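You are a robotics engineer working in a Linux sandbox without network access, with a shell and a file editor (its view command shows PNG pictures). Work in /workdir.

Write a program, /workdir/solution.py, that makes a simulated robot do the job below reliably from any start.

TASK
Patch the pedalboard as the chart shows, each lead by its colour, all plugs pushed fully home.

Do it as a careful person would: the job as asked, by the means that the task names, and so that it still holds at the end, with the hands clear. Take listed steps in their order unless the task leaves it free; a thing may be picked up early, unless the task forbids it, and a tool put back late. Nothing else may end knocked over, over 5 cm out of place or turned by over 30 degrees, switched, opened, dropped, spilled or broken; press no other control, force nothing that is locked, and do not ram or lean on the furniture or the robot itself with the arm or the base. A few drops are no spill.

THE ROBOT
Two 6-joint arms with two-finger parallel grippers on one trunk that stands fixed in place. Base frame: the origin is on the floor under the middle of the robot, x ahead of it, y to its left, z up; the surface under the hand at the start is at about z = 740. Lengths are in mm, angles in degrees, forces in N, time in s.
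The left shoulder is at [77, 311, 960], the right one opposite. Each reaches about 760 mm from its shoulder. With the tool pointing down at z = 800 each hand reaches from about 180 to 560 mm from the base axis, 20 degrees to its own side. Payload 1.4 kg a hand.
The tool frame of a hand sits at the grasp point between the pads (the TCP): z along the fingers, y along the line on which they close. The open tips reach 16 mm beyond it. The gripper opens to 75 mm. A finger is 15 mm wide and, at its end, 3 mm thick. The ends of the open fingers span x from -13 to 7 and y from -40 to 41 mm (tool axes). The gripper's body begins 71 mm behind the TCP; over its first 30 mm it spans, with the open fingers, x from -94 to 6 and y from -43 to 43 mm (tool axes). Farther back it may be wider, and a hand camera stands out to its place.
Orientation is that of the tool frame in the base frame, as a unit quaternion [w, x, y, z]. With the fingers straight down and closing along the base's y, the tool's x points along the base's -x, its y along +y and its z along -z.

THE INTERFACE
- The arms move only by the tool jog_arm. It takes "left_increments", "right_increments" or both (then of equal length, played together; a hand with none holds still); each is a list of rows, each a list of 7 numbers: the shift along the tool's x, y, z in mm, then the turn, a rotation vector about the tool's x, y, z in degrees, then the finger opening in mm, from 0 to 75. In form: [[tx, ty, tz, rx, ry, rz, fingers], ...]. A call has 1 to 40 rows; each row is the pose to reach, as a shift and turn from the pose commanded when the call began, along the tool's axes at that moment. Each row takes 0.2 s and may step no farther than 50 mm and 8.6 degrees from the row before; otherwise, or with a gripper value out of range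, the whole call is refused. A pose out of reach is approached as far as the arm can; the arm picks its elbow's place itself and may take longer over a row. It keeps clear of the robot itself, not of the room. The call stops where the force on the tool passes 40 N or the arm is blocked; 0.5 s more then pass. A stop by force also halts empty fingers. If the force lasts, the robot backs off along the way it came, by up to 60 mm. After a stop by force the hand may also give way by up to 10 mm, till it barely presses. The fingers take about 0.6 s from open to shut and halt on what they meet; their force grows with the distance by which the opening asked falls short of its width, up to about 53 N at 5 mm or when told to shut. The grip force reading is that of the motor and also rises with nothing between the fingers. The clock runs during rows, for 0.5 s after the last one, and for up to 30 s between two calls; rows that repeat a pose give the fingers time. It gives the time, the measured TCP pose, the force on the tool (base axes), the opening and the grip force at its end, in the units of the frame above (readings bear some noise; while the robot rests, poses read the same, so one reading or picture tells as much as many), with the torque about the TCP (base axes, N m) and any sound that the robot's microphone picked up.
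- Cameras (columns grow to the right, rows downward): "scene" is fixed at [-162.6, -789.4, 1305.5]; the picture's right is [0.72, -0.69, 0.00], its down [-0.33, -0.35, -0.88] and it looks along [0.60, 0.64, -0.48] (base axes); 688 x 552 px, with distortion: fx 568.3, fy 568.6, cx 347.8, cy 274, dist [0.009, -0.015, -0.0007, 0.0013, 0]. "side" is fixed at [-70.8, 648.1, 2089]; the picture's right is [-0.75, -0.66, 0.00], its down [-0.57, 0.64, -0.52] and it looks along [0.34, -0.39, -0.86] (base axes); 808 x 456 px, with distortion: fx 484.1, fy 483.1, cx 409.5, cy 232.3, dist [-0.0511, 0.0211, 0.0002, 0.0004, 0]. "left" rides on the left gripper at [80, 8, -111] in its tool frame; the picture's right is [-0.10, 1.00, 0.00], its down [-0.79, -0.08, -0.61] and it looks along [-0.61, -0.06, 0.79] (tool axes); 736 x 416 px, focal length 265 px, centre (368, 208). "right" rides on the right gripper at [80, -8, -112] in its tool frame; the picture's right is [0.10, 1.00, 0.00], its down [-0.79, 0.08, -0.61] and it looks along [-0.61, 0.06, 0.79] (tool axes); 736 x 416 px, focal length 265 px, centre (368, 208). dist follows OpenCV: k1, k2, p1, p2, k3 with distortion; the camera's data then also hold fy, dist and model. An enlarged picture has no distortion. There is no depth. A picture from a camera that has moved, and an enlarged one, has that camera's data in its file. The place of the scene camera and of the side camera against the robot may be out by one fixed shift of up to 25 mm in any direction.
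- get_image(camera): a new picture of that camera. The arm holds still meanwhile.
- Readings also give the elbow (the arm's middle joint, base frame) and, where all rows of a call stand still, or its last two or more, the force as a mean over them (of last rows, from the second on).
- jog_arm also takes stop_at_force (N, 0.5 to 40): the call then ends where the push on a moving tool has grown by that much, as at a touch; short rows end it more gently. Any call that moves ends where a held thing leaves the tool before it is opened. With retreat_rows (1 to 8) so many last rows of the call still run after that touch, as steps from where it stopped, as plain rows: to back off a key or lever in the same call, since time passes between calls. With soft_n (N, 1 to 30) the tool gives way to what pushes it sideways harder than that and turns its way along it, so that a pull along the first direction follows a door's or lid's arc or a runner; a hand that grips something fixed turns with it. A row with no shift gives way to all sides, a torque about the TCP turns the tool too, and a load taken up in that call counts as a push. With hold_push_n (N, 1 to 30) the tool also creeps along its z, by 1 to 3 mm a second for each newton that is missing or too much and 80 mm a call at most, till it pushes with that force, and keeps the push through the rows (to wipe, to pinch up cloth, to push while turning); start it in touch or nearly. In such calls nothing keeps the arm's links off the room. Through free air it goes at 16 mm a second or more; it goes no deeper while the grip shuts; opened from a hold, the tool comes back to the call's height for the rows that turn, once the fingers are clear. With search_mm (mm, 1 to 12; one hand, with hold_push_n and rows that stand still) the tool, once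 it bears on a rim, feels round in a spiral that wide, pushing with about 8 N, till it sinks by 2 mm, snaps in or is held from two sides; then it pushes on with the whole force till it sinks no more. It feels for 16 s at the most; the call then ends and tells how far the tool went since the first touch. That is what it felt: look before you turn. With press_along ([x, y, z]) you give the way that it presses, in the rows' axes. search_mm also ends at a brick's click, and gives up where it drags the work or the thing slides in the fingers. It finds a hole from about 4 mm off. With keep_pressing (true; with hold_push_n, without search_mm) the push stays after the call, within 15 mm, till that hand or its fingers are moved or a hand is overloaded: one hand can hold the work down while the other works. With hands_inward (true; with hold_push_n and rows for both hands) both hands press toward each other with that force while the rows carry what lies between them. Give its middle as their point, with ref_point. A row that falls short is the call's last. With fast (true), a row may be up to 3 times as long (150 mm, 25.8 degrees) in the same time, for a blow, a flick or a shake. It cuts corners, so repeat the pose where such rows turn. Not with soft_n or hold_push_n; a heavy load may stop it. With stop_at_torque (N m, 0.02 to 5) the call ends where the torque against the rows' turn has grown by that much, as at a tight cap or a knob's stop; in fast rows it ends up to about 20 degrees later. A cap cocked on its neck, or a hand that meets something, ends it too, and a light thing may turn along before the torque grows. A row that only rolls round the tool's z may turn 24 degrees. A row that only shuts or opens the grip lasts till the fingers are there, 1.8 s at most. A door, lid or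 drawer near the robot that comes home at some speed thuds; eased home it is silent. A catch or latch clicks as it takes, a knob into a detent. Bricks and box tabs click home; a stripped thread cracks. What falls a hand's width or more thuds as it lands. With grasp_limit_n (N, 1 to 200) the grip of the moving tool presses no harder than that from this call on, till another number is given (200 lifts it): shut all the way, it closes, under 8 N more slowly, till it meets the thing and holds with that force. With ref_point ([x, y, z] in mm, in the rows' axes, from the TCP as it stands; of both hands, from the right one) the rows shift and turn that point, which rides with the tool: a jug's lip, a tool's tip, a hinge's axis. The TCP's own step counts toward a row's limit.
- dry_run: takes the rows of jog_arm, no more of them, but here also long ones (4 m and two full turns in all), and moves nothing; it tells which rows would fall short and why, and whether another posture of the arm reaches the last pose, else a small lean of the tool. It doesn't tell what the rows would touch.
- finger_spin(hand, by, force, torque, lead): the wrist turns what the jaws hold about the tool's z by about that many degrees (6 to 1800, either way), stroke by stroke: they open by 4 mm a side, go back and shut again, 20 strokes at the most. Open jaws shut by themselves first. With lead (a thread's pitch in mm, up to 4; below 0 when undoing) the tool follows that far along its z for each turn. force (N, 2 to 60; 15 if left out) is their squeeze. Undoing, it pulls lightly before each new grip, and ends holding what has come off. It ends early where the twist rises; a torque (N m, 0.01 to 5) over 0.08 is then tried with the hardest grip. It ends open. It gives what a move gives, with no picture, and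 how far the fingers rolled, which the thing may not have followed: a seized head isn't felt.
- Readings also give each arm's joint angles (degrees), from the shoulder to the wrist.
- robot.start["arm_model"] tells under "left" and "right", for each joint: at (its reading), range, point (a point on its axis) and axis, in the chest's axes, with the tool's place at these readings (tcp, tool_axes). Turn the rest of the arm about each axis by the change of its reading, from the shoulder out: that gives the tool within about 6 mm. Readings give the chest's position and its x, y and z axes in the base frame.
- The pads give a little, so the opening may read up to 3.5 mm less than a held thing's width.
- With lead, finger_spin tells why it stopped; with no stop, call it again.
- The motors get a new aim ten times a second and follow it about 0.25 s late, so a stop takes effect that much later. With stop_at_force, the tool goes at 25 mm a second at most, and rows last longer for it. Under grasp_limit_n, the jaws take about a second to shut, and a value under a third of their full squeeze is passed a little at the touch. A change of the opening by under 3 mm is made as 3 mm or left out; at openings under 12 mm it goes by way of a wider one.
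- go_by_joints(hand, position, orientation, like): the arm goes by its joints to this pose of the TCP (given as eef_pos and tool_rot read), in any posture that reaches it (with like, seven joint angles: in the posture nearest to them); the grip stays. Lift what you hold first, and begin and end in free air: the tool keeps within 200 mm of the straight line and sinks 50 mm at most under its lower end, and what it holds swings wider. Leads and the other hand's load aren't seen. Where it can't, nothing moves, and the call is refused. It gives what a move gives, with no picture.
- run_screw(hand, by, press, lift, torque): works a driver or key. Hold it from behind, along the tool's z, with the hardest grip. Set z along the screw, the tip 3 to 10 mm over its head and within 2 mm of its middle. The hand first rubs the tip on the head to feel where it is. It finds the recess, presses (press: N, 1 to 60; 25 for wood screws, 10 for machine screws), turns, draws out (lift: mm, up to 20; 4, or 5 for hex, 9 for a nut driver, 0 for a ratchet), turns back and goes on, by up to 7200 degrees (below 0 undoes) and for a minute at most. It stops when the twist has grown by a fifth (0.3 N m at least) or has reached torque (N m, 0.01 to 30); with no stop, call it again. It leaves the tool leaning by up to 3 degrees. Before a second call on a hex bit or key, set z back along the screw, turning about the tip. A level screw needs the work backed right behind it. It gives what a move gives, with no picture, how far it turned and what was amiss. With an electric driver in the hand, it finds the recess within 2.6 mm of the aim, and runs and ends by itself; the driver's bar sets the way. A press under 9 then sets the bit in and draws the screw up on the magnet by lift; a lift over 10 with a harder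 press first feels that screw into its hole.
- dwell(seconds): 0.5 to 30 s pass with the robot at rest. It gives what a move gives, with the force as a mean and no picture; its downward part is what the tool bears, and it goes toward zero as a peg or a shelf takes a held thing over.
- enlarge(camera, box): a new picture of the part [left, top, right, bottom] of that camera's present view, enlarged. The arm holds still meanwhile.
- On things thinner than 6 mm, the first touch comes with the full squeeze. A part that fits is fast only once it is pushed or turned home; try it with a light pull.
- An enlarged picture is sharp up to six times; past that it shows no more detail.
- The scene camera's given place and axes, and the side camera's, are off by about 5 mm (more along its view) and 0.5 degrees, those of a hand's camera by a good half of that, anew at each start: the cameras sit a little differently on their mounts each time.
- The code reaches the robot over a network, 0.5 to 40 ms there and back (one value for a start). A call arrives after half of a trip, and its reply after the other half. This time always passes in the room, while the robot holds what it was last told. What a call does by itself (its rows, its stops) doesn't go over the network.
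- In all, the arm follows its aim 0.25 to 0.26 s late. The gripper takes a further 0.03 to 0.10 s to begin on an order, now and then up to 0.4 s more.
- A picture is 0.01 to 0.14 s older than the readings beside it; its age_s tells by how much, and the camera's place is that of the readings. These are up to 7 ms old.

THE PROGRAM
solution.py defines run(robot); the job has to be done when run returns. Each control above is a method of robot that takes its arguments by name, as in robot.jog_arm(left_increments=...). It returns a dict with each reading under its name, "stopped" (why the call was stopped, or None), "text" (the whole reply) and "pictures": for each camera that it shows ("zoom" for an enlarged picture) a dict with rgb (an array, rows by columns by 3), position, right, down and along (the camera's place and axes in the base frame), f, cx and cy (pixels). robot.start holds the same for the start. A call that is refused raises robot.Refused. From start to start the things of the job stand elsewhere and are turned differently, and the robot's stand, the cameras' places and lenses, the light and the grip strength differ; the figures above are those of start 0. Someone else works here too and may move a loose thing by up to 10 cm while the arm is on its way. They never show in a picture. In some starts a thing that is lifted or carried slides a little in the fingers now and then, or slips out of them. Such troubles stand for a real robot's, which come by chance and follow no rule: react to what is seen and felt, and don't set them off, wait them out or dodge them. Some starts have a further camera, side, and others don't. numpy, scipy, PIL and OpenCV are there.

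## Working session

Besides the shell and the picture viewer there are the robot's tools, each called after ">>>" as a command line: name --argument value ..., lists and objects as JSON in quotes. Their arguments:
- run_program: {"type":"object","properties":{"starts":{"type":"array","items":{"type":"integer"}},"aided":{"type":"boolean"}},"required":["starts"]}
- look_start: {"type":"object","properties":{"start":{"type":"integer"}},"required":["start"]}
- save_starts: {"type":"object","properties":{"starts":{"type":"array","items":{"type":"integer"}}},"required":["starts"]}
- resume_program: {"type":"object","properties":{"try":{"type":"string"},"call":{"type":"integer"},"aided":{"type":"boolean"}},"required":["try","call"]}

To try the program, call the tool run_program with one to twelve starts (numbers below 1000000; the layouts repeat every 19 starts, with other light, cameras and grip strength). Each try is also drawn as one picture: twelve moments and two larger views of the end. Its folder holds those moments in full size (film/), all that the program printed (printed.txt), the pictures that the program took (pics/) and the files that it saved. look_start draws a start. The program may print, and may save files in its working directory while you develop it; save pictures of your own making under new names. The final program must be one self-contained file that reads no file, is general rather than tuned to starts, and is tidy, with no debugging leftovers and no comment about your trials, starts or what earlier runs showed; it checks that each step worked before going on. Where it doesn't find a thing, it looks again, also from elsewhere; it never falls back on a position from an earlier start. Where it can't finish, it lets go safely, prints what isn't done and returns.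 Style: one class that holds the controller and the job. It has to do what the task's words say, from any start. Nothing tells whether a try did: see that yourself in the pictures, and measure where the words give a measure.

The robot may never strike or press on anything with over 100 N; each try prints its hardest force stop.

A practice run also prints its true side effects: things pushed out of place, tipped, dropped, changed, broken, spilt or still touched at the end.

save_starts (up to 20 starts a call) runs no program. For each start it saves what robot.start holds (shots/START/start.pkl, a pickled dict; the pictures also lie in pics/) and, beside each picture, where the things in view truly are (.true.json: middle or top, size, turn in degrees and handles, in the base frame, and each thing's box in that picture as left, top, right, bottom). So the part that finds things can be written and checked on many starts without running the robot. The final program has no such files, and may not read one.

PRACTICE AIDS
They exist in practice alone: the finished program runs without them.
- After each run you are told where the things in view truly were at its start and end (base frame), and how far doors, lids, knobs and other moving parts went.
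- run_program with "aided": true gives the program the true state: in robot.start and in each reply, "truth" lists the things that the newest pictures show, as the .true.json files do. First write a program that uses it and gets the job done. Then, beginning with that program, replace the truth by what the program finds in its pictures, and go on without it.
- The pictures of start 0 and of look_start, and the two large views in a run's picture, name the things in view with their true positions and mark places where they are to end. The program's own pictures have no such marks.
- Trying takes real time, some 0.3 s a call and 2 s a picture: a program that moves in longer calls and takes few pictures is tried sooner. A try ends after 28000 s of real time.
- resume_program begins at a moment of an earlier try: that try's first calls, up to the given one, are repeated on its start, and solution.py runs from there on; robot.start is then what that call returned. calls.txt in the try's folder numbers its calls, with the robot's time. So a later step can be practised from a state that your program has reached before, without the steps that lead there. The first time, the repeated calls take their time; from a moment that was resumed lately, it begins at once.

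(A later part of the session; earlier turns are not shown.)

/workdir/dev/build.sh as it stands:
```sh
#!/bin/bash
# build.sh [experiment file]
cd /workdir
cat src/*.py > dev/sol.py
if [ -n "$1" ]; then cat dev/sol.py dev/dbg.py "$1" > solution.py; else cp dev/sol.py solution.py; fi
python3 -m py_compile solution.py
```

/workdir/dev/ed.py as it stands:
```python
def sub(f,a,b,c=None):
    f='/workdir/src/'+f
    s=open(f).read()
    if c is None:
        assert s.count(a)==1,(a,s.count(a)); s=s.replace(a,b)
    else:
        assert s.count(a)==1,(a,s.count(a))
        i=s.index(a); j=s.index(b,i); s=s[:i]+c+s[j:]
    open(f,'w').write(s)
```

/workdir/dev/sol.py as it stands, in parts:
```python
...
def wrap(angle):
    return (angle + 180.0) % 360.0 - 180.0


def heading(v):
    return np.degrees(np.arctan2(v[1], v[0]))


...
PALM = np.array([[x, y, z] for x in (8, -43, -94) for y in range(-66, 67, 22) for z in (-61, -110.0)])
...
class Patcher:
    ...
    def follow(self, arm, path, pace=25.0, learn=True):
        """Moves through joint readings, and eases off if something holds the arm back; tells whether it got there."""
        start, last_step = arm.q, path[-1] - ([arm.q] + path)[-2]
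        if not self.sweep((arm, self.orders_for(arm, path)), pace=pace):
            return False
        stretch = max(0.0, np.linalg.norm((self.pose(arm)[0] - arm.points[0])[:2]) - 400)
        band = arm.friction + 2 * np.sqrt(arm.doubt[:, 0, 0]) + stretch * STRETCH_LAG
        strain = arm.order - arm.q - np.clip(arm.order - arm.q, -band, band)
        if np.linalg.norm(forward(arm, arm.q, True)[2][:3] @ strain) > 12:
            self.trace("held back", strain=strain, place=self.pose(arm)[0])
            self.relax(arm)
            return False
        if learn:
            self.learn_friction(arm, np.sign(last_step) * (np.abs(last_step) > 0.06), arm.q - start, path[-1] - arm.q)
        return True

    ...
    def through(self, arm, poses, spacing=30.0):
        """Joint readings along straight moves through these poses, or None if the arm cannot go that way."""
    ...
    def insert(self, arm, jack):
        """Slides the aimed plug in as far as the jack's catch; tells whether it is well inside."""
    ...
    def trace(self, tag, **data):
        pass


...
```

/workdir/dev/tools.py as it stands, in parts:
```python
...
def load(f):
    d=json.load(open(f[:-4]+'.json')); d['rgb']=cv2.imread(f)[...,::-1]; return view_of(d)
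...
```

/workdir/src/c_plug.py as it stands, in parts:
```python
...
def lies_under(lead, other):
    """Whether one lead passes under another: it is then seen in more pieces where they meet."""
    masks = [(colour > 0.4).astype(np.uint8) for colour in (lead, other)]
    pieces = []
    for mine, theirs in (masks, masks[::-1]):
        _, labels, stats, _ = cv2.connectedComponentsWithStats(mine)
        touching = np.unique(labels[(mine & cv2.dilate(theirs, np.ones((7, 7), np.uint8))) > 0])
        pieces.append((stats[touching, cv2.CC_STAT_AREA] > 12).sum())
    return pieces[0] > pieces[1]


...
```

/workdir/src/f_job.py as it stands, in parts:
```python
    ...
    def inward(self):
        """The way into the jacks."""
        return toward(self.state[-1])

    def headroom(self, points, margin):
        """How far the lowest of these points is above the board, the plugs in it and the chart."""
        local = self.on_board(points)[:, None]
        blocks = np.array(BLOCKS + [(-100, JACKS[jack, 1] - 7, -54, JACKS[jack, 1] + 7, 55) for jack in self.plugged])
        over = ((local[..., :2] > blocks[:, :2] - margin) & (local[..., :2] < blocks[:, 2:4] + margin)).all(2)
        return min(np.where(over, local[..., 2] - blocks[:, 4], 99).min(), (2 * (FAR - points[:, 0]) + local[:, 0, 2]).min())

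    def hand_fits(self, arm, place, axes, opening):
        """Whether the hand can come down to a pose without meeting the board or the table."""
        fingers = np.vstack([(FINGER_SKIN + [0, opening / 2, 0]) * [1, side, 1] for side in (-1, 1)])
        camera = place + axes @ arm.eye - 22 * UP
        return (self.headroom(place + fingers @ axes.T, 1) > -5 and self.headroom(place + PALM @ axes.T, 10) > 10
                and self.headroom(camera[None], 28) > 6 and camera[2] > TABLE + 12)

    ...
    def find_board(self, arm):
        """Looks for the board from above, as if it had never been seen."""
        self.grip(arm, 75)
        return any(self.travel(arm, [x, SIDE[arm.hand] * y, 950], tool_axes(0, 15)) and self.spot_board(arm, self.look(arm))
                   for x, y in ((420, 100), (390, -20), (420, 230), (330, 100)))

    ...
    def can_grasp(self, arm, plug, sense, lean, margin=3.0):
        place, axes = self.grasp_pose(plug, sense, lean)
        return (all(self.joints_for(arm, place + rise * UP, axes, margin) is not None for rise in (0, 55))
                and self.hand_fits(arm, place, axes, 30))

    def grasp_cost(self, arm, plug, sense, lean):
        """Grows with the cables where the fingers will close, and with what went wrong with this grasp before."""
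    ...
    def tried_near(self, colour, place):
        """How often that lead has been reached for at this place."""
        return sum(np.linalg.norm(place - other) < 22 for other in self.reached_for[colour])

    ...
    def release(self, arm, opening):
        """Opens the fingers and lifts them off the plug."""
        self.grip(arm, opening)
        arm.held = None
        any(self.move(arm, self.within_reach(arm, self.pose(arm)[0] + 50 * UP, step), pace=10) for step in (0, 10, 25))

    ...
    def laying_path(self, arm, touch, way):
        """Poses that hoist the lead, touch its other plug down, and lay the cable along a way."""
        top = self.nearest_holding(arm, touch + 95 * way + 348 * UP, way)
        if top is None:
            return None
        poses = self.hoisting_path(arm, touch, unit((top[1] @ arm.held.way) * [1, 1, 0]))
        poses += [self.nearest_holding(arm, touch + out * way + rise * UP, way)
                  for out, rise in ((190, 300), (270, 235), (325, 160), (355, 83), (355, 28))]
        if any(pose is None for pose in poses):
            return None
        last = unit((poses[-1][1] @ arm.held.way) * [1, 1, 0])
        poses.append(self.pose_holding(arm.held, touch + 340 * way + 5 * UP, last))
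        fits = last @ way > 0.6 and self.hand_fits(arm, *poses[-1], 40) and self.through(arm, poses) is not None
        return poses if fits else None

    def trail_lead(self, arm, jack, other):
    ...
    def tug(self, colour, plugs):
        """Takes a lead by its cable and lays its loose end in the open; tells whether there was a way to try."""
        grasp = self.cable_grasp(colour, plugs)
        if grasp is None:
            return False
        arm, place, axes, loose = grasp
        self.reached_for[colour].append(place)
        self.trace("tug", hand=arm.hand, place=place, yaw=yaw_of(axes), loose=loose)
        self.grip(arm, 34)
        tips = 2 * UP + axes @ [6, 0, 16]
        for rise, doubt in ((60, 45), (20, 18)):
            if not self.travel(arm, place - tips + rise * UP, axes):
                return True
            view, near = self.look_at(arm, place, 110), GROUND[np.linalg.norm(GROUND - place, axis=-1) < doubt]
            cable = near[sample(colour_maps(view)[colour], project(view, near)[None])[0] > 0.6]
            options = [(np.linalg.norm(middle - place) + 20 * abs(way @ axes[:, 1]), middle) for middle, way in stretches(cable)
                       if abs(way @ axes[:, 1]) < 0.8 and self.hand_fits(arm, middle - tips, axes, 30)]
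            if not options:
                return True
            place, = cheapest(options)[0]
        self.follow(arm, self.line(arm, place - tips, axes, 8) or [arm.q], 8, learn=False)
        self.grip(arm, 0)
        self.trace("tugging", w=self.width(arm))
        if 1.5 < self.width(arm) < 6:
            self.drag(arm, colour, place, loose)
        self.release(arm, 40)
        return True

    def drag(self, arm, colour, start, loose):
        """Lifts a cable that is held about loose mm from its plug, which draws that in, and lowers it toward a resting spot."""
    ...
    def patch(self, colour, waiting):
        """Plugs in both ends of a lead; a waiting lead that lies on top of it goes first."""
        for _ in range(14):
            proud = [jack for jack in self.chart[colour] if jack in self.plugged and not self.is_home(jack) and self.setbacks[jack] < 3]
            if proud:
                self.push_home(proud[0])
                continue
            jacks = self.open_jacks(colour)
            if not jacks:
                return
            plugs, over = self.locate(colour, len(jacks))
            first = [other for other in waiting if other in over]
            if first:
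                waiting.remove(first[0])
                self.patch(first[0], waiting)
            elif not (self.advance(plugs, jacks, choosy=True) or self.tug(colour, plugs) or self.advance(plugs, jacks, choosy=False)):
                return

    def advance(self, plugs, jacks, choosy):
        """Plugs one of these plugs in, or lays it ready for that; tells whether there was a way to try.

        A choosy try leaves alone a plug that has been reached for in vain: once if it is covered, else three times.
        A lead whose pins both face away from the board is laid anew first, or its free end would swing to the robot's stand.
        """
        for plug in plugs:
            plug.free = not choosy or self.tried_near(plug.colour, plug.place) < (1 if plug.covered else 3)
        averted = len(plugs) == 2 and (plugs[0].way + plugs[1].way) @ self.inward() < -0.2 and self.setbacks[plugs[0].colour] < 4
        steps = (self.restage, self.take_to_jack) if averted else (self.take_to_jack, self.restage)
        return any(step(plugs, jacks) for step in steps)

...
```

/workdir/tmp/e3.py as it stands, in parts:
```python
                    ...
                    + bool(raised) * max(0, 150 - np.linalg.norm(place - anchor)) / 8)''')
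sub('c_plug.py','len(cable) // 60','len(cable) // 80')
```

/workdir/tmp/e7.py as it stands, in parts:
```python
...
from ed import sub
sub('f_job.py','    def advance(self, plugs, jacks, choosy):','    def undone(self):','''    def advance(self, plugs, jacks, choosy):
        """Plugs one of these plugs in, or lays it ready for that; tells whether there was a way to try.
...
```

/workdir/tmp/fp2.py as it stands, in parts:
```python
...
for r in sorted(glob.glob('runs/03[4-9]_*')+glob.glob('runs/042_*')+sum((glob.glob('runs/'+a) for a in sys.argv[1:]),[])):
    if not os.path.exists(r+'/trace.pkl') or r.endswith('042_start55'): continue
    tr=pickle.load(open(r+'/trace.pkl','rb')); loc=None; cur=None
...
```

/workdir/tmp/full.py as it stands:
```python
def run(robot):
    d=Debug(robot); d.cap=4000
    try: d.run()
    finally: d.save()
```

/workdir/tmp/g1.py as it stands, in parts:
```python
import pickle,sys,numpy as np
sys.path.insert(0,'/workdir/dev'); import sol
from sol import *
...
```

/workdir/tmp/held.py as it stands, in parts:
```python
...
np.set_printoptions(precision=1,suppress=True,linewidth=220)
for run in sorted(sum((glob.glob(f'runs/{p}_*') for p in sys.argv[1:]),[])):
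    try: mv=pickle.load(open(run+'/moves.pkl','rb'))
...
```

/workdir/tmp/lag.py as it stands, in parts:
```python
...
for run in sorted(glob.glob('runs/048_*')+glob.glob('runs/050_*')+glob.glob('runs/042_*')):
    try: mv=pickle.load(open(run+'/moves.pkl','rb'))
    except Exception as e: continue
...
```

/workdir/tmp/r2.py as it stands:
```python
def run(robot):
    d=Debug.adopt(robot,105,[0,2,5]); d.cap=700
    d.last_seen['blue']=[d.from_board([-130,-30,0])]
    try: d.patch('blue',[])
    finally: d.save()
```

```bash
cd /workdir && cat > tmp/lays.py <<'E'
import pickle,glob,sys,re,numpy as np
sys.path.insert(0,'/workdir/dev'); import sol
from sol import *
import __main__; __main__.Record=sol.Record
rows=[]
for run in sorted(sum((glob.glob(f'runs/{p}_*') for p in sys.argv[1:]),[])):
    try: tr=pickle.load(open(run+'/trace.pkl','rb')); mv=pickle.load(open(run+'/moves.pkl','rb'))
    except Exception: continue
    for n,t in enumerate(tr):
        if t['tag']!='lay': continue
        pk=[u for u in tr[:n] if u['tag']=='picked'][-1]
        hand=[h for h,a in t['arms'].items() if 10<a['w']<16][0]
        ms=[m for m in mv if m['call']>t['call'] and m['hand']==hand]
        k=next(i for i,m in enumerate(ms) if m['w']>20)
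        last=heading(ms[k]['pose'][1]@pk['way']); pl=ms[k]['pose'][0]
        nxt=[u for u in tr[n+1:] if u['tag'] in('lay','plan','stage','tug','located','held back')]
        loc=next((u for u in nxt if u['tag']=='located'),None)
        held=nxt[0]['tag']=='held back'
        after=next((u['tag'] for u in nxt[nxt.index(loc):] if u['tag']!='located'),None) if loc else None
        curl=-np.sign(t['way'])
        rows.append((curl*wrap(last-t['state'][-1])+90,run[5:],hand[0],int(curl),pk['sense'],t['touch'][:2].round().tolist(),round(t['way']),'HELD' if held else '',after,[(p[:2].astype(int).tolist(),h) for p,h in loc['plugs']] if loc else None))
rows.sort(key=lambda r:r[0])
for r in rows:
    if r[8]!='plan' or r[0]<-12: print(round(r[0]),*r[1:])
import collections
for a in range(-60,60,10):
    s=[r for r in rows if a<=r[0]<a+10]
    if s: print(a,len(s),collections.Counter(r[8] for r in s))
E
python3 tmp/lays.py 042 048 050 | cut -c1-170
```

```text
-54 042_start48 l 1 -1 [315.0, 259.0] -90  lay [([356, 138], 124), ([319, -71], -156)]
-52 042_start53 l 1 -1 [390.0, 215.0] -105 HELD lay [([317, -73], -155), ([432, 56], 86)]
-52 042_start53 l 1 -1 [390.0, 215.0] -105  lay [([403, 54], 97), ([276, -110], 179)]
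-52 048_start72 l 1 -1 [390.0, 213.0] -105  lay [([319, -69], -156), ([440, 56], 84)]
-52 048_start72 l 1 -1 [390.0, 213.0] -105  lay [([268, -107], 177), ([406, 55], 91)]
-50 042_start41 l 1 -1 [415.0, 345.0] -105  plan [([420, 209], 59), ([340, 28], -105)]
-49 042_start41 l 1 -1 [415.0, 345.0] -105  lay [([324, 16], -147), ([434, 241], 88)]
-49 048_start67 l 1 -1 [365.0, 259.0] -105  lay [([388, 160], 81), ([256, -75], -160)]
-46 042_start50 l 1 -1 [340.0, 246.0] -90  lay [([383, 162], 103), ([346, -96], -131)]
-46 050_start99 r -1 -1 [365.0, -413.0] 105  plan [([277, -91], 89), ([415, -276], -17)]
-45 048_start80 r -1 -1 [365.0, -380.0] 105  plan [([338, -223], -37), ([276, -59], 75)]
-45 048_start69 l 1 -1 [340.0, 245.0] -90  lay [([380, 161], 102), ([341, -98], -121)]
-45 048_start80 r -1 -1 [365.0, -380.0] 105  lay [([402, -240], -77), ([297, -92], 145)]
-43 048_start78 r -1 -1 [365.0, -423.0] 105  plan [([280, -95], 116), ([388, -267], -35)]
-43 048_start78 r -1 -1 [365.0, -423.0] 105  lay [([335, -320], -79), ([261, -108], 120)]
-43 048_start78 r -1 -1 [365.0, -449.0] 105  lay [([369, -327], -90), ([275, -132], 115)]
-43 048_start82 r -1 -1 [390.0, -410.0] 105  plan [([301, -88], 92), ([444, -270], -16)]
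-43 048_start78 r -1 -1 [365.0, -449.0] 105  plan [([270, -137], 91), ([410, -332], -20)]
-42 042_start50 l 1 -1 [390.0, 396.0] -105  plan [([452, 229], 0), ([303, 82], -95)]
-42 048_start82 l -1 -1 [340.0, 133.0] 105  plan [([252, 454], 83), ([367, 257], -24)]
-41 048_start69 l 1 -1 [390.0, 398.0] -105  plan [([453, 223], -1), ([300, 76], -92)]
-39 048_start85 l 1 -1 [390.0, 347.0] -105  plan [([395, 245], 25), ([306, 36], -75)]
-38 048_start73 l 1 -1 [440.0, 518.0] -120  plan [([272, 231], -90), ([411, 414], 16)]
-38 042_start54 l 1 -1 [440.0, 518.0] -120  plan [([272, 227], -90), ([406, 420], 17)]
-38 050_start92 l 1 -1 [440.0, 518.0] -120  plan [([266, 231], -90), ([410, 415], 16)]
-38 048_start67 l 1 -1 [315.0, 261.0] -90  lay [([354, 170], 114), ([316, -71], -142)]
-38 048_start85 l 1 -1 [390.0, 462.0] -105  plan [([300, 139], -84), ([419, 321], 15)]
-37 042_start55 l 1 -1 [440.0, 443.0] -120  lay [([252, 146], -122), ([262, 340], 137)]
-37 042_start56 l 1 -1 [365.0, 418.0] -105  plan [([282, 95], -89), ([418, 290], 21)]
-37 042_start55 l 1 -1 [440.0, 443.0] -120  plan [([444, 271], 7), ([271, 154], -111)]
-36 042_start56 l 1 -1 [365.0, 480.0] -105  plan [([391, 357], 21), ([274, 157], -83)]
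-35 042_start49 l 1 -1 [365.0, 417.0] -105  plan [([274, 99], -96), ([421, 281], 17)]
-35 048_start68 l 1 -1 [365.0, 415.0] -105  plan [([276, 94], -94), ([422, 282], 15)]
-33 042_start41 l 1 -1 [390.0, 468.0] -105  plan [([414, 347], 21), ([298, 147], -83)]
-33 048_start72 l 1 -1 [440.0, 394.0] -105  plan [([350, 72], -93), ([497, 249], 14)]
-33 042_start53 l 1 -1 [440.0, 393.0] -105  plan [([351, 70], -90), ([492, 247], 15)]
-32 042_start52 l 1 -1 [390.0, 412.0] -105  plan [([403, 296], 25), ([296, 92], -79)]
-32 048_start71 l 1 -1 [390.0, 410.0] -105  plan [([300, 94], -87), ([426, 287], 18)]
-31 050_start99 r -1 -1 [415.0, -535.0] 105  plan [([322, -213], 75), ([430, -415], -26)]
-31 048_start84 l 1 -1 [365.0, 383.0] -105  plan [([382, 284], 84), ([281, 63], -106)]
-31 048_start80 r -1 -1 [415.0, -531.0] 105  plan [([323, -209], 75), ([428, -414], -27)]
-30 042_start48 l 1 -1 [390.0, 410.0] -105  plan [([300, 89], -93), ([441, 260], 11)]
-29 050_start99 l 1 -1 [390.0, 368.0] -105  plan [([296, 46], -100), ([467, 203], 14)]
-29 048_start78 r -1 -1 [365.0, -539.0] 105  plan [([271, -219], 80), ([369, -428], -28)]
-29 048_start67 r -1 -1 [440.0, -610.0] 120  plan [([416, -503], -14), ([269, -324], 89)]
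-28 048_start82 r -1 -1 [365.0, -501.0] 105  plan [([376, -389], -25), ([282, -183], 77)]
-28 042_start51 l 1 -1 [390.0, 580.0] -105  plan [([406, 451], 21), ([301, 256], -81)]
-27 048_start89 l 1 -1 [390.0, 579.0] -105  plan [([409, 441], 18), ([301, 257], -77)]
-27 042_start51 l 1 -1 [415.0, 457.0] -105  plan [([328, 134], -83), ([445, 310], 12)]
-27 048_start71 r -1 -1 [365.0, -399.0] 105  plan [([412, -273], -19), ([278, -83], 87)]
-27 042_start52 r -1 -1 [365.0, -397.0] 105  lay [([385, -265], -85), ([298, -114], 142)]
-27 048_start89 l 1 -1 [415.0, 455.0] -105  plan [([323, 135], -81), ([444, 310], 14)]
-27 042_start52 r -1 -1 [365.0, -397.0] 105  lay [([282, -87], 163), ([308, -190], -138)]
-27 048_start71 r -1 -1 [365.0, -460.0] 105  plan [([417, -304], -7), ([277, -142], 87)]
-26 048_start84 r -1 -1 [340.0, -515.0] 105  plan [([251, -189], 78), ([331, -426], -48)]
-26 042_start52 r -1 -1 [390.0, -427.0] 105  plan [([300, -110], 102), ([446, -202], 8)]
-26 042_start55 l -1 -1 [265.0, 173.0] 90  lay [([259, 503], 136), ([292, 368], -111)]
-26 042_start52 r -1 -1 [365.0, -457.0] 105  plan [([287, -139], 105), ([385, -297], -20)]
-24 048_start68 r -1 -1 [340.0, -547.0] 105  plan [([341, -445], -32), ([251, -226], 78)]
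-23 048_start73 l 1 -1 [340.0, 518.0] -105  plan [([345, 400], 24), ([250, 199], -78)]
-23 048_start72 r -1 -1 [365.0, -563.0] 105  plan [([383, -468], -33), ([275, -239], 86)]
-22 042_start55 r -1 -1 [415.0, -369.0] 105  plan [([329, -57], 79), ([426, -269], -24)]
-22 042_start55 l 1 -1 [390.0, 593.0] -105  plan [([306, 271], -81), ([336, 458], 1)]
-21 042_start53 r -1 -1 [365.0, -594.0] 105  plan [([339, -527], -57), ([279, -270], 80)]
-18 042_start52 l 1 -1 [365.0, 563.0] -105  plan [([274, 240], -79), ([375, 449], 25)]
-18 048_start71 l 1 -1 [365.0, 561.0] -105  plan [([278, 240], -78), ([372, 454], 28)]
-18 042_start51 r -1 -1 [340.0, -409.0] 105  lay [([341, -221], -77), ([249, -96], 146)]
-17 042_start51 r -1 -1 [365.0, -438.0] 105  plan [([272, -115], 104), ([409, -275], -34)]
-16 042_start51 r -1 -1 [365.0, -469.0] 105  lay [([277, -167], 142), ([379, -318], -77)]
-16 048_start78 l 1 -1 [415.0, 357.0] -105  lay [([441, 204], 77), ([325, 37], -131)]
-16 048_start89 r -1 -1 [365.0, -470.0] 105  lay [([258, -258], -135), ([264, -150], 129)]
-16 048_start78 l 1 -1 [415.0, 360.0] -105  lay [([441, 202], 88), ([329, 43], -116)]
-16 048_start84 l 1 -1 [365.0, 533.0] -105  plan [([397, 391], 14), ([277, 212], -83)]
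-16 042_start51 r -1 -1 [365.0, -469.0] 105  lay [([275, -150], 131), ([289, -365], -131)]
-16 042_start51 r -1 -1 [440.0, -438.0] 105  lay [([463, -283], -73), ([353, -123], 131)]
-16 048_start89 r -1 -1 [440.0, -439.0] 105  plan [([346, -114], 102), ([487, -191], 13)]
-15 048_start89 r -1 -1 [440.0, -439.0] 105  lay [([355, -144], 140), ([458, -288], -78)]
-15 048_start80 l 1 -1 [440.0, 342.0] -105  lay [([325, 121], 145), ([346, 19], -126)]
-15 050_start99 l 1 -1 [365.0, 363.0] -105  plan [([278, 45], -105), ([417, 175], 16)]
-15 048_start80 l 1 -1 [440.0, 342.0] -105  plan [([352, 14], -94), ([439, 131], 17)]
-14 048_start84 r -1 -1 [390.0, -545.0] 105  plan [([392, -440], -31), ([300, -224], 76)]
-14 048_start80 l 1 -1 [365.0, 428.0] -105  plan [([273, 102], -89), ([417, 281], 12)]
-14 042_start48 r -1 -1 [415.0, -610.0] 105  plan [([416, -492], -29), ([298, -283], 84)]
-14 050_start99 l 1 -1 [365.0, 423.0] -105  lay [([273, 222], 128), ([270, 104], -130)]
-14 042_start48 r -1 -1 [390.0, -521.0] 105  plan [([345, -426], -48), ([308, -198], 97)]
-14 042_start48 r -1 -1 [390.0, -581.0] 105  plan [([406, -452], -17), ([297, -265], 73)]
-13 048_start67 r -1 -1 [365.0, -520.0] 105  plan [([381, -384], -11), ([275, -210], 71)]
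-11 042_start53 r -1 -1 [415.0, -505.0] 105  lay [([348, -403], -97), ([304, -177], 108)]
-10 048_start72 r -1 -1 [415.0, -507.0] 105  lay [([331, -182], 125), ([289, -369], -156)]
-9 042_start49 r -1 -1 [440.0, -517.0] 75  lay [([520, -191], 103), ([463, -299], -156)]
-8 048_start68 r -1 -1 [440.0, -547.0] 75 HELD lay [([455, -318], -167), ([519, -229], 98)]
-8 042_start49 r -1 -1 [440.0, -575.0] 75  lay [([462, -363], -157), ([524, -254], 99)]
-7 042_start54 l 1 -1 [440.0, 517.0] -75  lay [([450, 267], 175), ([517, 193], -96)]
-7 050_start92 l 1 -1 [440.0, 516.0] -75  lay [([516, 193], -101), ([451, 273], 171)]
-4 042_start50 r -1 -1 [390.0, -504.0] 105  lay [([393, -361], -90), ([316, -226], 140)]
140 042_start48 l 1 -1 [315.0, 259.0] -90 HELD lay [([300, 116], 134), ([439, 113], 33)]
200 048_start69 r -1 -1 [340.0, -594.0] 105 HELD lay [([372, -469], -136), ([350, -432], -130)]
-60 5 Counter({'lay': 5})
-50 16 Counter({'plan': 9, 'lay': 7})
-40 21 Counter({'plan': 19, 'lay': 2})
-30 22 Counter({'plan': 19, 'lay': 3})
-20 31 Counter({'plan': 19, 'lay': 12})
-10 32 Counter({'plan': 26, 'lay': 6})
10 1 Counter({'plan': 1})
```

```bash
cd /workdir && python3 tmp/sheet.py 055_start105 1960 2430 18 wide | cut -c1-1200; sed -n '2425,2445p;2505,2525p;2570,2596p' runs/055_start105/calls.txt | awk '{print $1,$2,$4}' | paste -sd';' | fold -w 220; ls runs/055_start105/film
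```

```text
376 376
40 [(2290, 1977), (2299, 1986), (2309, 1998), (2315, 2001), (2321, 2004), (2327, 2007), (2332, 2010), (2337, 2012), (2342, 2014), (2364, 2036), (2369, 2039), (2424, 2089), (2429, 2092), (2452, 2114), (2457, 2116), (2468, 2128), (2473, 2130), (2484, 2141), (2489, 2143), (2539, 2189), (2544, 2192), (2549, 2194), (2602, 2241), (2607, 2244), (2625, 2268), (2651, 2285), (2668, 2299), (2691, 2314), (2696, 2317), (2745, 2371), (2751, 2375), (2757, 2378), (2763, 2381), (2769, 2384), (2774, 2387), (2779, 2389), (2870, 2406), (2876, 2409), (2885, 2420), (2891, 2423)]
2425 2089.6 enlarge;2426 2089.9 dry_run;2427 2090.0 dry_run;2428 2092.5 jog_arm;2429 2092.5 get_image;2430 2092.7 dry_run;2431 2094.0 jog_arm;2432 2094.1 dry_run;2433 2094.1 dry_run;2434 2097.8 jog_arm;2435 2097.9 enlarg
e;2436 2098.0 dry_run;2437 2098.0 dry_run;2438 2100.7 jog_arm;2439 2100.8 enlarge;2440 2100.8 dry_run;2441 2103.0 jog_arm;2442 2103.8 go_by_joints;2443 2105.1 jog_arm;2444 2106.6 jog_arm;2445 2106.7 dry_run;2505 2155.3 d
ry_run;2506 2157.2 jog_arm;2507 2157.3 dry_run;2508 2159.2 jog_arm;2509 2159.2 dry_run;2510 2161.0 jog_arm;2511 2161.0 dry_run;2512 2163.0 jog_arm;2513 2163.0 dry_run;2514 2164.7 jog_arm;2515 2164.8 dry_run;2516 2166.7 j
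og_arm;2517 2166.8 dry_run;2518 2169.1 jog_arm;2519 2169.2 dry_run;2520 2171.3 jog_arm;2521 2172.1 go_by_joints;2522 2172.1 dry_run;2523 2172.1 dry_run;2524 2174.3 jog_arm;2525 2174.3 dry_run;2570 2211.4 jog_arm;2571 221
1.4 dry_run;2572 2213.3 jog_arm;2573 2213.4 dry_run;2574 2215.3 jog_arm;2575 2215.3 dry_run;2576 2217.3 jog_arm;2577 2217.3 dry_run;2578 2219.5 jog_arm;2579 2219.5 dry_run;2580 2222.1 jog_arm;2581 2222.8 go_by_joints;258
2 2222.9 dry_run;2583 2222.9 dry_run;2584 2224.9 jog_arm;2585 2225.6 go_by_joints;2586 2225.7 dry_run;2587 2225.7 dry_run;2588 2227.9 jog_arm;2589 2227.9 dry_run;2590 2230.9 jog_arm;2591 2230.9 dry_run;2592 2233.0 jog_ar
m;2593 2233.8 go_by_joints;2594 2235.2 jog_arm;2595 2235.2 dry_run;2596 2235.2 dry_run
00_0s.png
01_58s.png
02_137s.png
03_214s.png
04_331s.png
05_629s.png
06_774s.png
07_1063s.png
08_1310s.png
09_1612s.png
10_2203s.png
11_2429s.png
```

View /workdir/tmp/v.jpg

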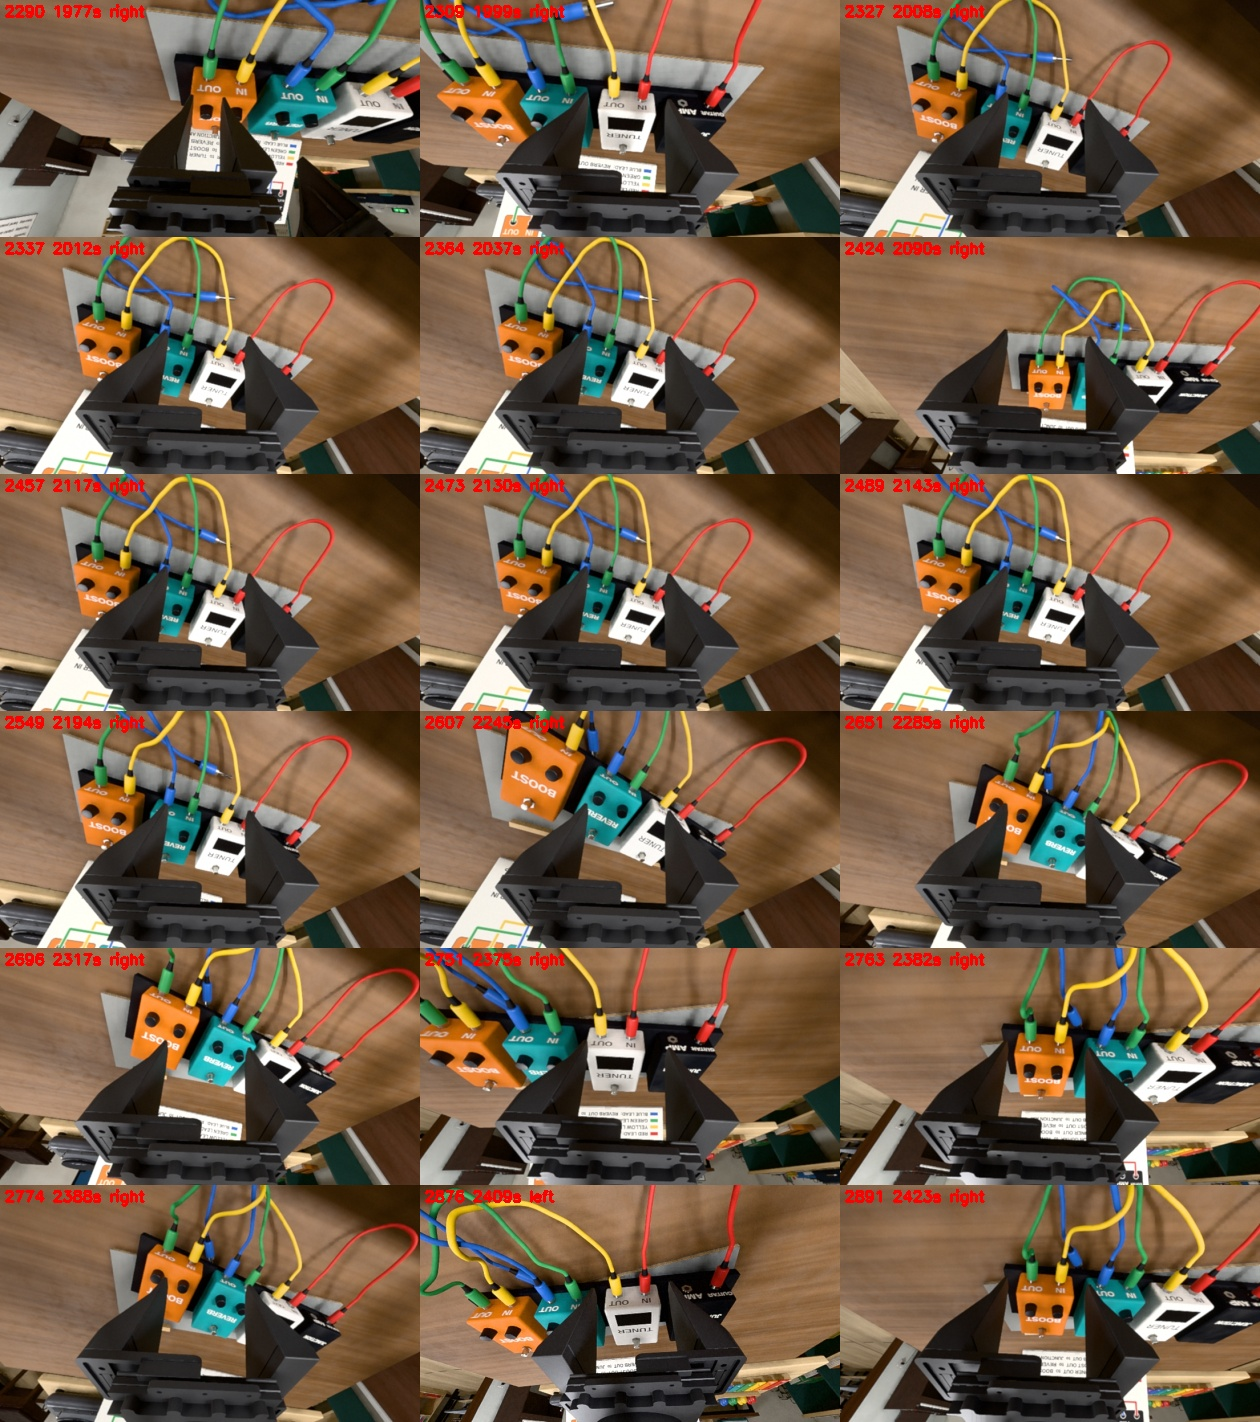

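```bash
cd /workdir && python3 - <<'E'
import sys; sys.path.insert(0,'dev')
from ed import sub
sub('c_plug.py','return pieces[0] > pieces[1]','return pieces[0] > pieces[1] > 0')
sub('f_job.py','''        fits = last @ way > 0.6 and self.hand_fits(arm, *poses[-1], 40) and self.through(arm, poses) is not None
        return poses if fits else None
''','''        bulges_away = last @ way > 0.6 and last @ self.inward() > -0.68
        return poses if bulges_away and self.hand_fits(arm, *poses[-1], 40) and self.through(arm, poses) else None
''')
sub('f_job.py','''    def hand_fits(self, arm, place, axes, opening):
        """Whether the hand can come down to a pose without meeting the board or the table."""''','''    def hand_fits(self, arm, place, axes, opening, spare=0.0):
        """Whether the hand can come down to a pose without meeting the board or the table, with some mm to spare."""''')
sub('f_job.py','''self.headroom(place + PALM @ axes.T, 10) > 10
                and self.headroom(camera[None], 28) > 6 and''','''self.headroom(place + PALM @ axes.T, 10 + spare) > 10 + spare
                and self.headroom(camera[None], 28 + spare) > 6 + spare and''')
sub('f_job.py','''                and self.hand_fits(arm, place, axes, 30))

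    def grasp_cost''','''                and self.hand_fits(arm, place, axes, 30, margin - 1))

    def grasp_cost''')
sub('f_job.py','''        A choosy try leaves alone a plug that has been reached for in vain: once if it is covered, else three times.
        A lead whose pins both face away from the board is laid anew first, or its free end would swing to the robot's stand.
        """
        for plug in plugs:
            plug.free = not choosy or self.tried_near(plug.colour, plug.place) < (1 if plug.covered else 3)
''','''        A choosy try leaves alone a plug that has been reached for in vain: once if it is covered, else four times.
        A lead is laid anew first if its plugs were missed twice where they lie, or if both pins face away from the board,
        as its free end would then swing to the robot's stand.
        """
        misses = [self.tried_near(plug.colour, plug.place) for plug in plugs]
        for plug, count in zip(plugs, misses):
            plug.free = not choosy or count < (1 if plug.covered else 4)
''')
sub('f_job.py','if averted else (self.take_to_jack','if averted or min(misses, default=0) > 1 else (self.take_to_jack')
sub('f_job.py','''            self.drag(arm, colour, place, loose)
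        self.release(arm, 40)
''','''            self.drag(arm, colour, place, loose)
        self.release(arm, 40)
        self.find_board(arm)
''')
sub('f_job.py','for _ in range(14):','for _ in range(16):')
E
diff -r keep/src_v3 src | grep -c '^>' ; dev/build.sh tmp/r2.py
```

```text
21
```

>>> resume_program --try "055_start105" --call 1169 --aided true

```text
start 105: the program ran to its end; ended at 1301 s after 324 calls; force stops 0; side effects: none; picture: runs/058_start105/film.png
truly, at the start (base frame, mm): red pedal lead middle [390.0, 301.0, 743.0]; red patch plug middle [290.0, 350.0, 747.0], turned -105.0 degrees; red patch plug middle [279.0, 309.0, 747.0], turned -105.0 degrees; yellow pedal lead middle [400.0, -595.0, 752.0]; yellow patch plug middle [309.0, -532.0, 747.0], turned -115.0 degrees; yellow patch plug middle [292.0, -570.0, 747.0], turned -115.0 degrees; green pedal lead middle [487.0, -566.0, 743.0]; green patch plug middle [378.0, -589.0, 747.0], turned -68.0 degrees; green patch plug middle [394.0, -627.0, 747.0], turned -68.0 degrees; blue pedal lead middle [597.0, 310.0, 743.0]; blue patch plug middle [505.0, 373.0, 747.0], turned -113.0 degrees; blue patch plug middle [488.0, 334.0, 747.0], turned -113.0 degrees; pedalboard middle [451.0, -112.0, 789.0], turned -86.0 degrees; patching work board middle [436.0, -113.0, 751.0], turned -86.0 degrees
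truly, at the end (base frame, mm): red pedal lead middle [287.0, -4.0, 772.0]; red patch plug middle [386.0, 55.0, 787.0], turned 92.0 degrees; red patch plug middle [392.0, -45.0, 787.0], turned -86.0 degrees; yellow pedal lead middle [400.0, -595.0, 752.0]; yellow patch plug middle [309.0, -532.0, 747.0], turned -115.0 degrees; yellow patch plug middle [292.0, -570.0, 747.0], turned -115.0 degrees; green pedal lead middle [487.0, -566.0, 743.0]; green patch plug middle [378.0, -589.0, 747.0], turned -68.0 degrees; green patch plug middle [394.0, -627.0, 747.0], turned -68.0 degrees; blue pedal lead middle [335.0, -102.0, 775.0]; blue patch plug middle [389.0, 15.0, 787.0], turned 95.0 degrees; blue patch plug middle [399.0, -184.0, 787.0], turned 93.0 degrees; pedalboard middle [456.0, -111.0, 789.0], turned -87.0 degrees; patching work board middle [440.0, -112.0, 751.0], turned -87.0 degrees; patch chart middle [795.0, -138.0, 873.0], turned -94.0 degrees
truly, parts that move: teal box inner wall turns from 90 (shut) to 0 (open) degrees: 0 at the start, 0 to 0 on the way, 0 at the end; teal box wall top turns from 90 (shut) to 0 (open) degrees: -0 at the start, -0 to -0 on the way, -0 at the end
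```

```bash
cd /workdir && dev/build.sh tmp/full.py; cat tmp/sum.py | head -40
```

```text
import sys,re,glob
for r in sorted(glob.glob(f'/workdir/runs/{sys.argv[1]}')):
    out=[]
    for l in open(r+'/log.txt'):
        n=re.match(r'\[(\d+)\] (.*)',l)
        if not n: continue
        c,t=n.groups()
        def g(k): 
            m=re.search(k+r'=(\S+)',t); return m.group(1) if m else ''
        if t.startswith('SNAP locate'): out.append(f"\n   {c}:L-{t.split(chr(39))[3][0]}")
        elif t.startswith('plan'): out.append(f"plan({g('hand')[0]},{g('lean')},j{g('jack')})")
        elif t.startswith('picked'): out.append(f"pick{'+' if g('sense')=='1' else '-'}w{float(g('w')):.0f}{'P' if g('pinned')=='True' else ''}")
        elif t.startswith('lay '): out.append('lay')
        elif t.startswith('trail'): out.append('TRAIL')
        elif t.startswith('stage'): out.append('stage')
        elif t.startswith('tug '): out.append('TUG')
        elif t.startswith('tugging'): out.append('w'+g('w'))
        elif t.startswith('SNAP push_home'): out.append(f'{c}:PH'+t[-2])
        elif t.startswith('SNAP drive_home'): out.append('D'+t.split("'")[3][0])
        elif t.startswith('aim'): out.append('a') if out[-1][-1]!='a' else out.append(out.pop()+'a')
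        elif t.startswith('enter'): out.append('e') if out[-1][-1]!='e' else out.append(out.pop()+'e')
        elif t.startswith('shove'):
            if re.match(r'[\d.]+$',out[-1]): out.pop()
            out.append(g('n')+('!' if 'snap' in t else ''))
        elif t.startswith('inspect'): out.append(f"j{g('jack')}={float(g('gap')):.0f}"+('?' if float(g('share'))<.35 else ''))
        elif t.startswith('stop'): out.append(f'{c}:STOP')
        elif t.startswith('held back'): out.append(f'{c}:HELD')
        elif t.startswith('no way'): out.append('noway')
        elif t.startswith('refused'): out.append(f'{c}:REFUSED')
        elif t.startswith('examine found=None'): out.append('x')
        elif t.startswith('guess'): out.append('guess')
        elif t.startswith('located'): out.append(f"n{t.count('array')}")
        elif t.startswith('NOTE') and 'snap' not in t: out.append(f'{c}:'+t[5:40])
    print('==',r.split('/')[-1],' '.join(out))
```

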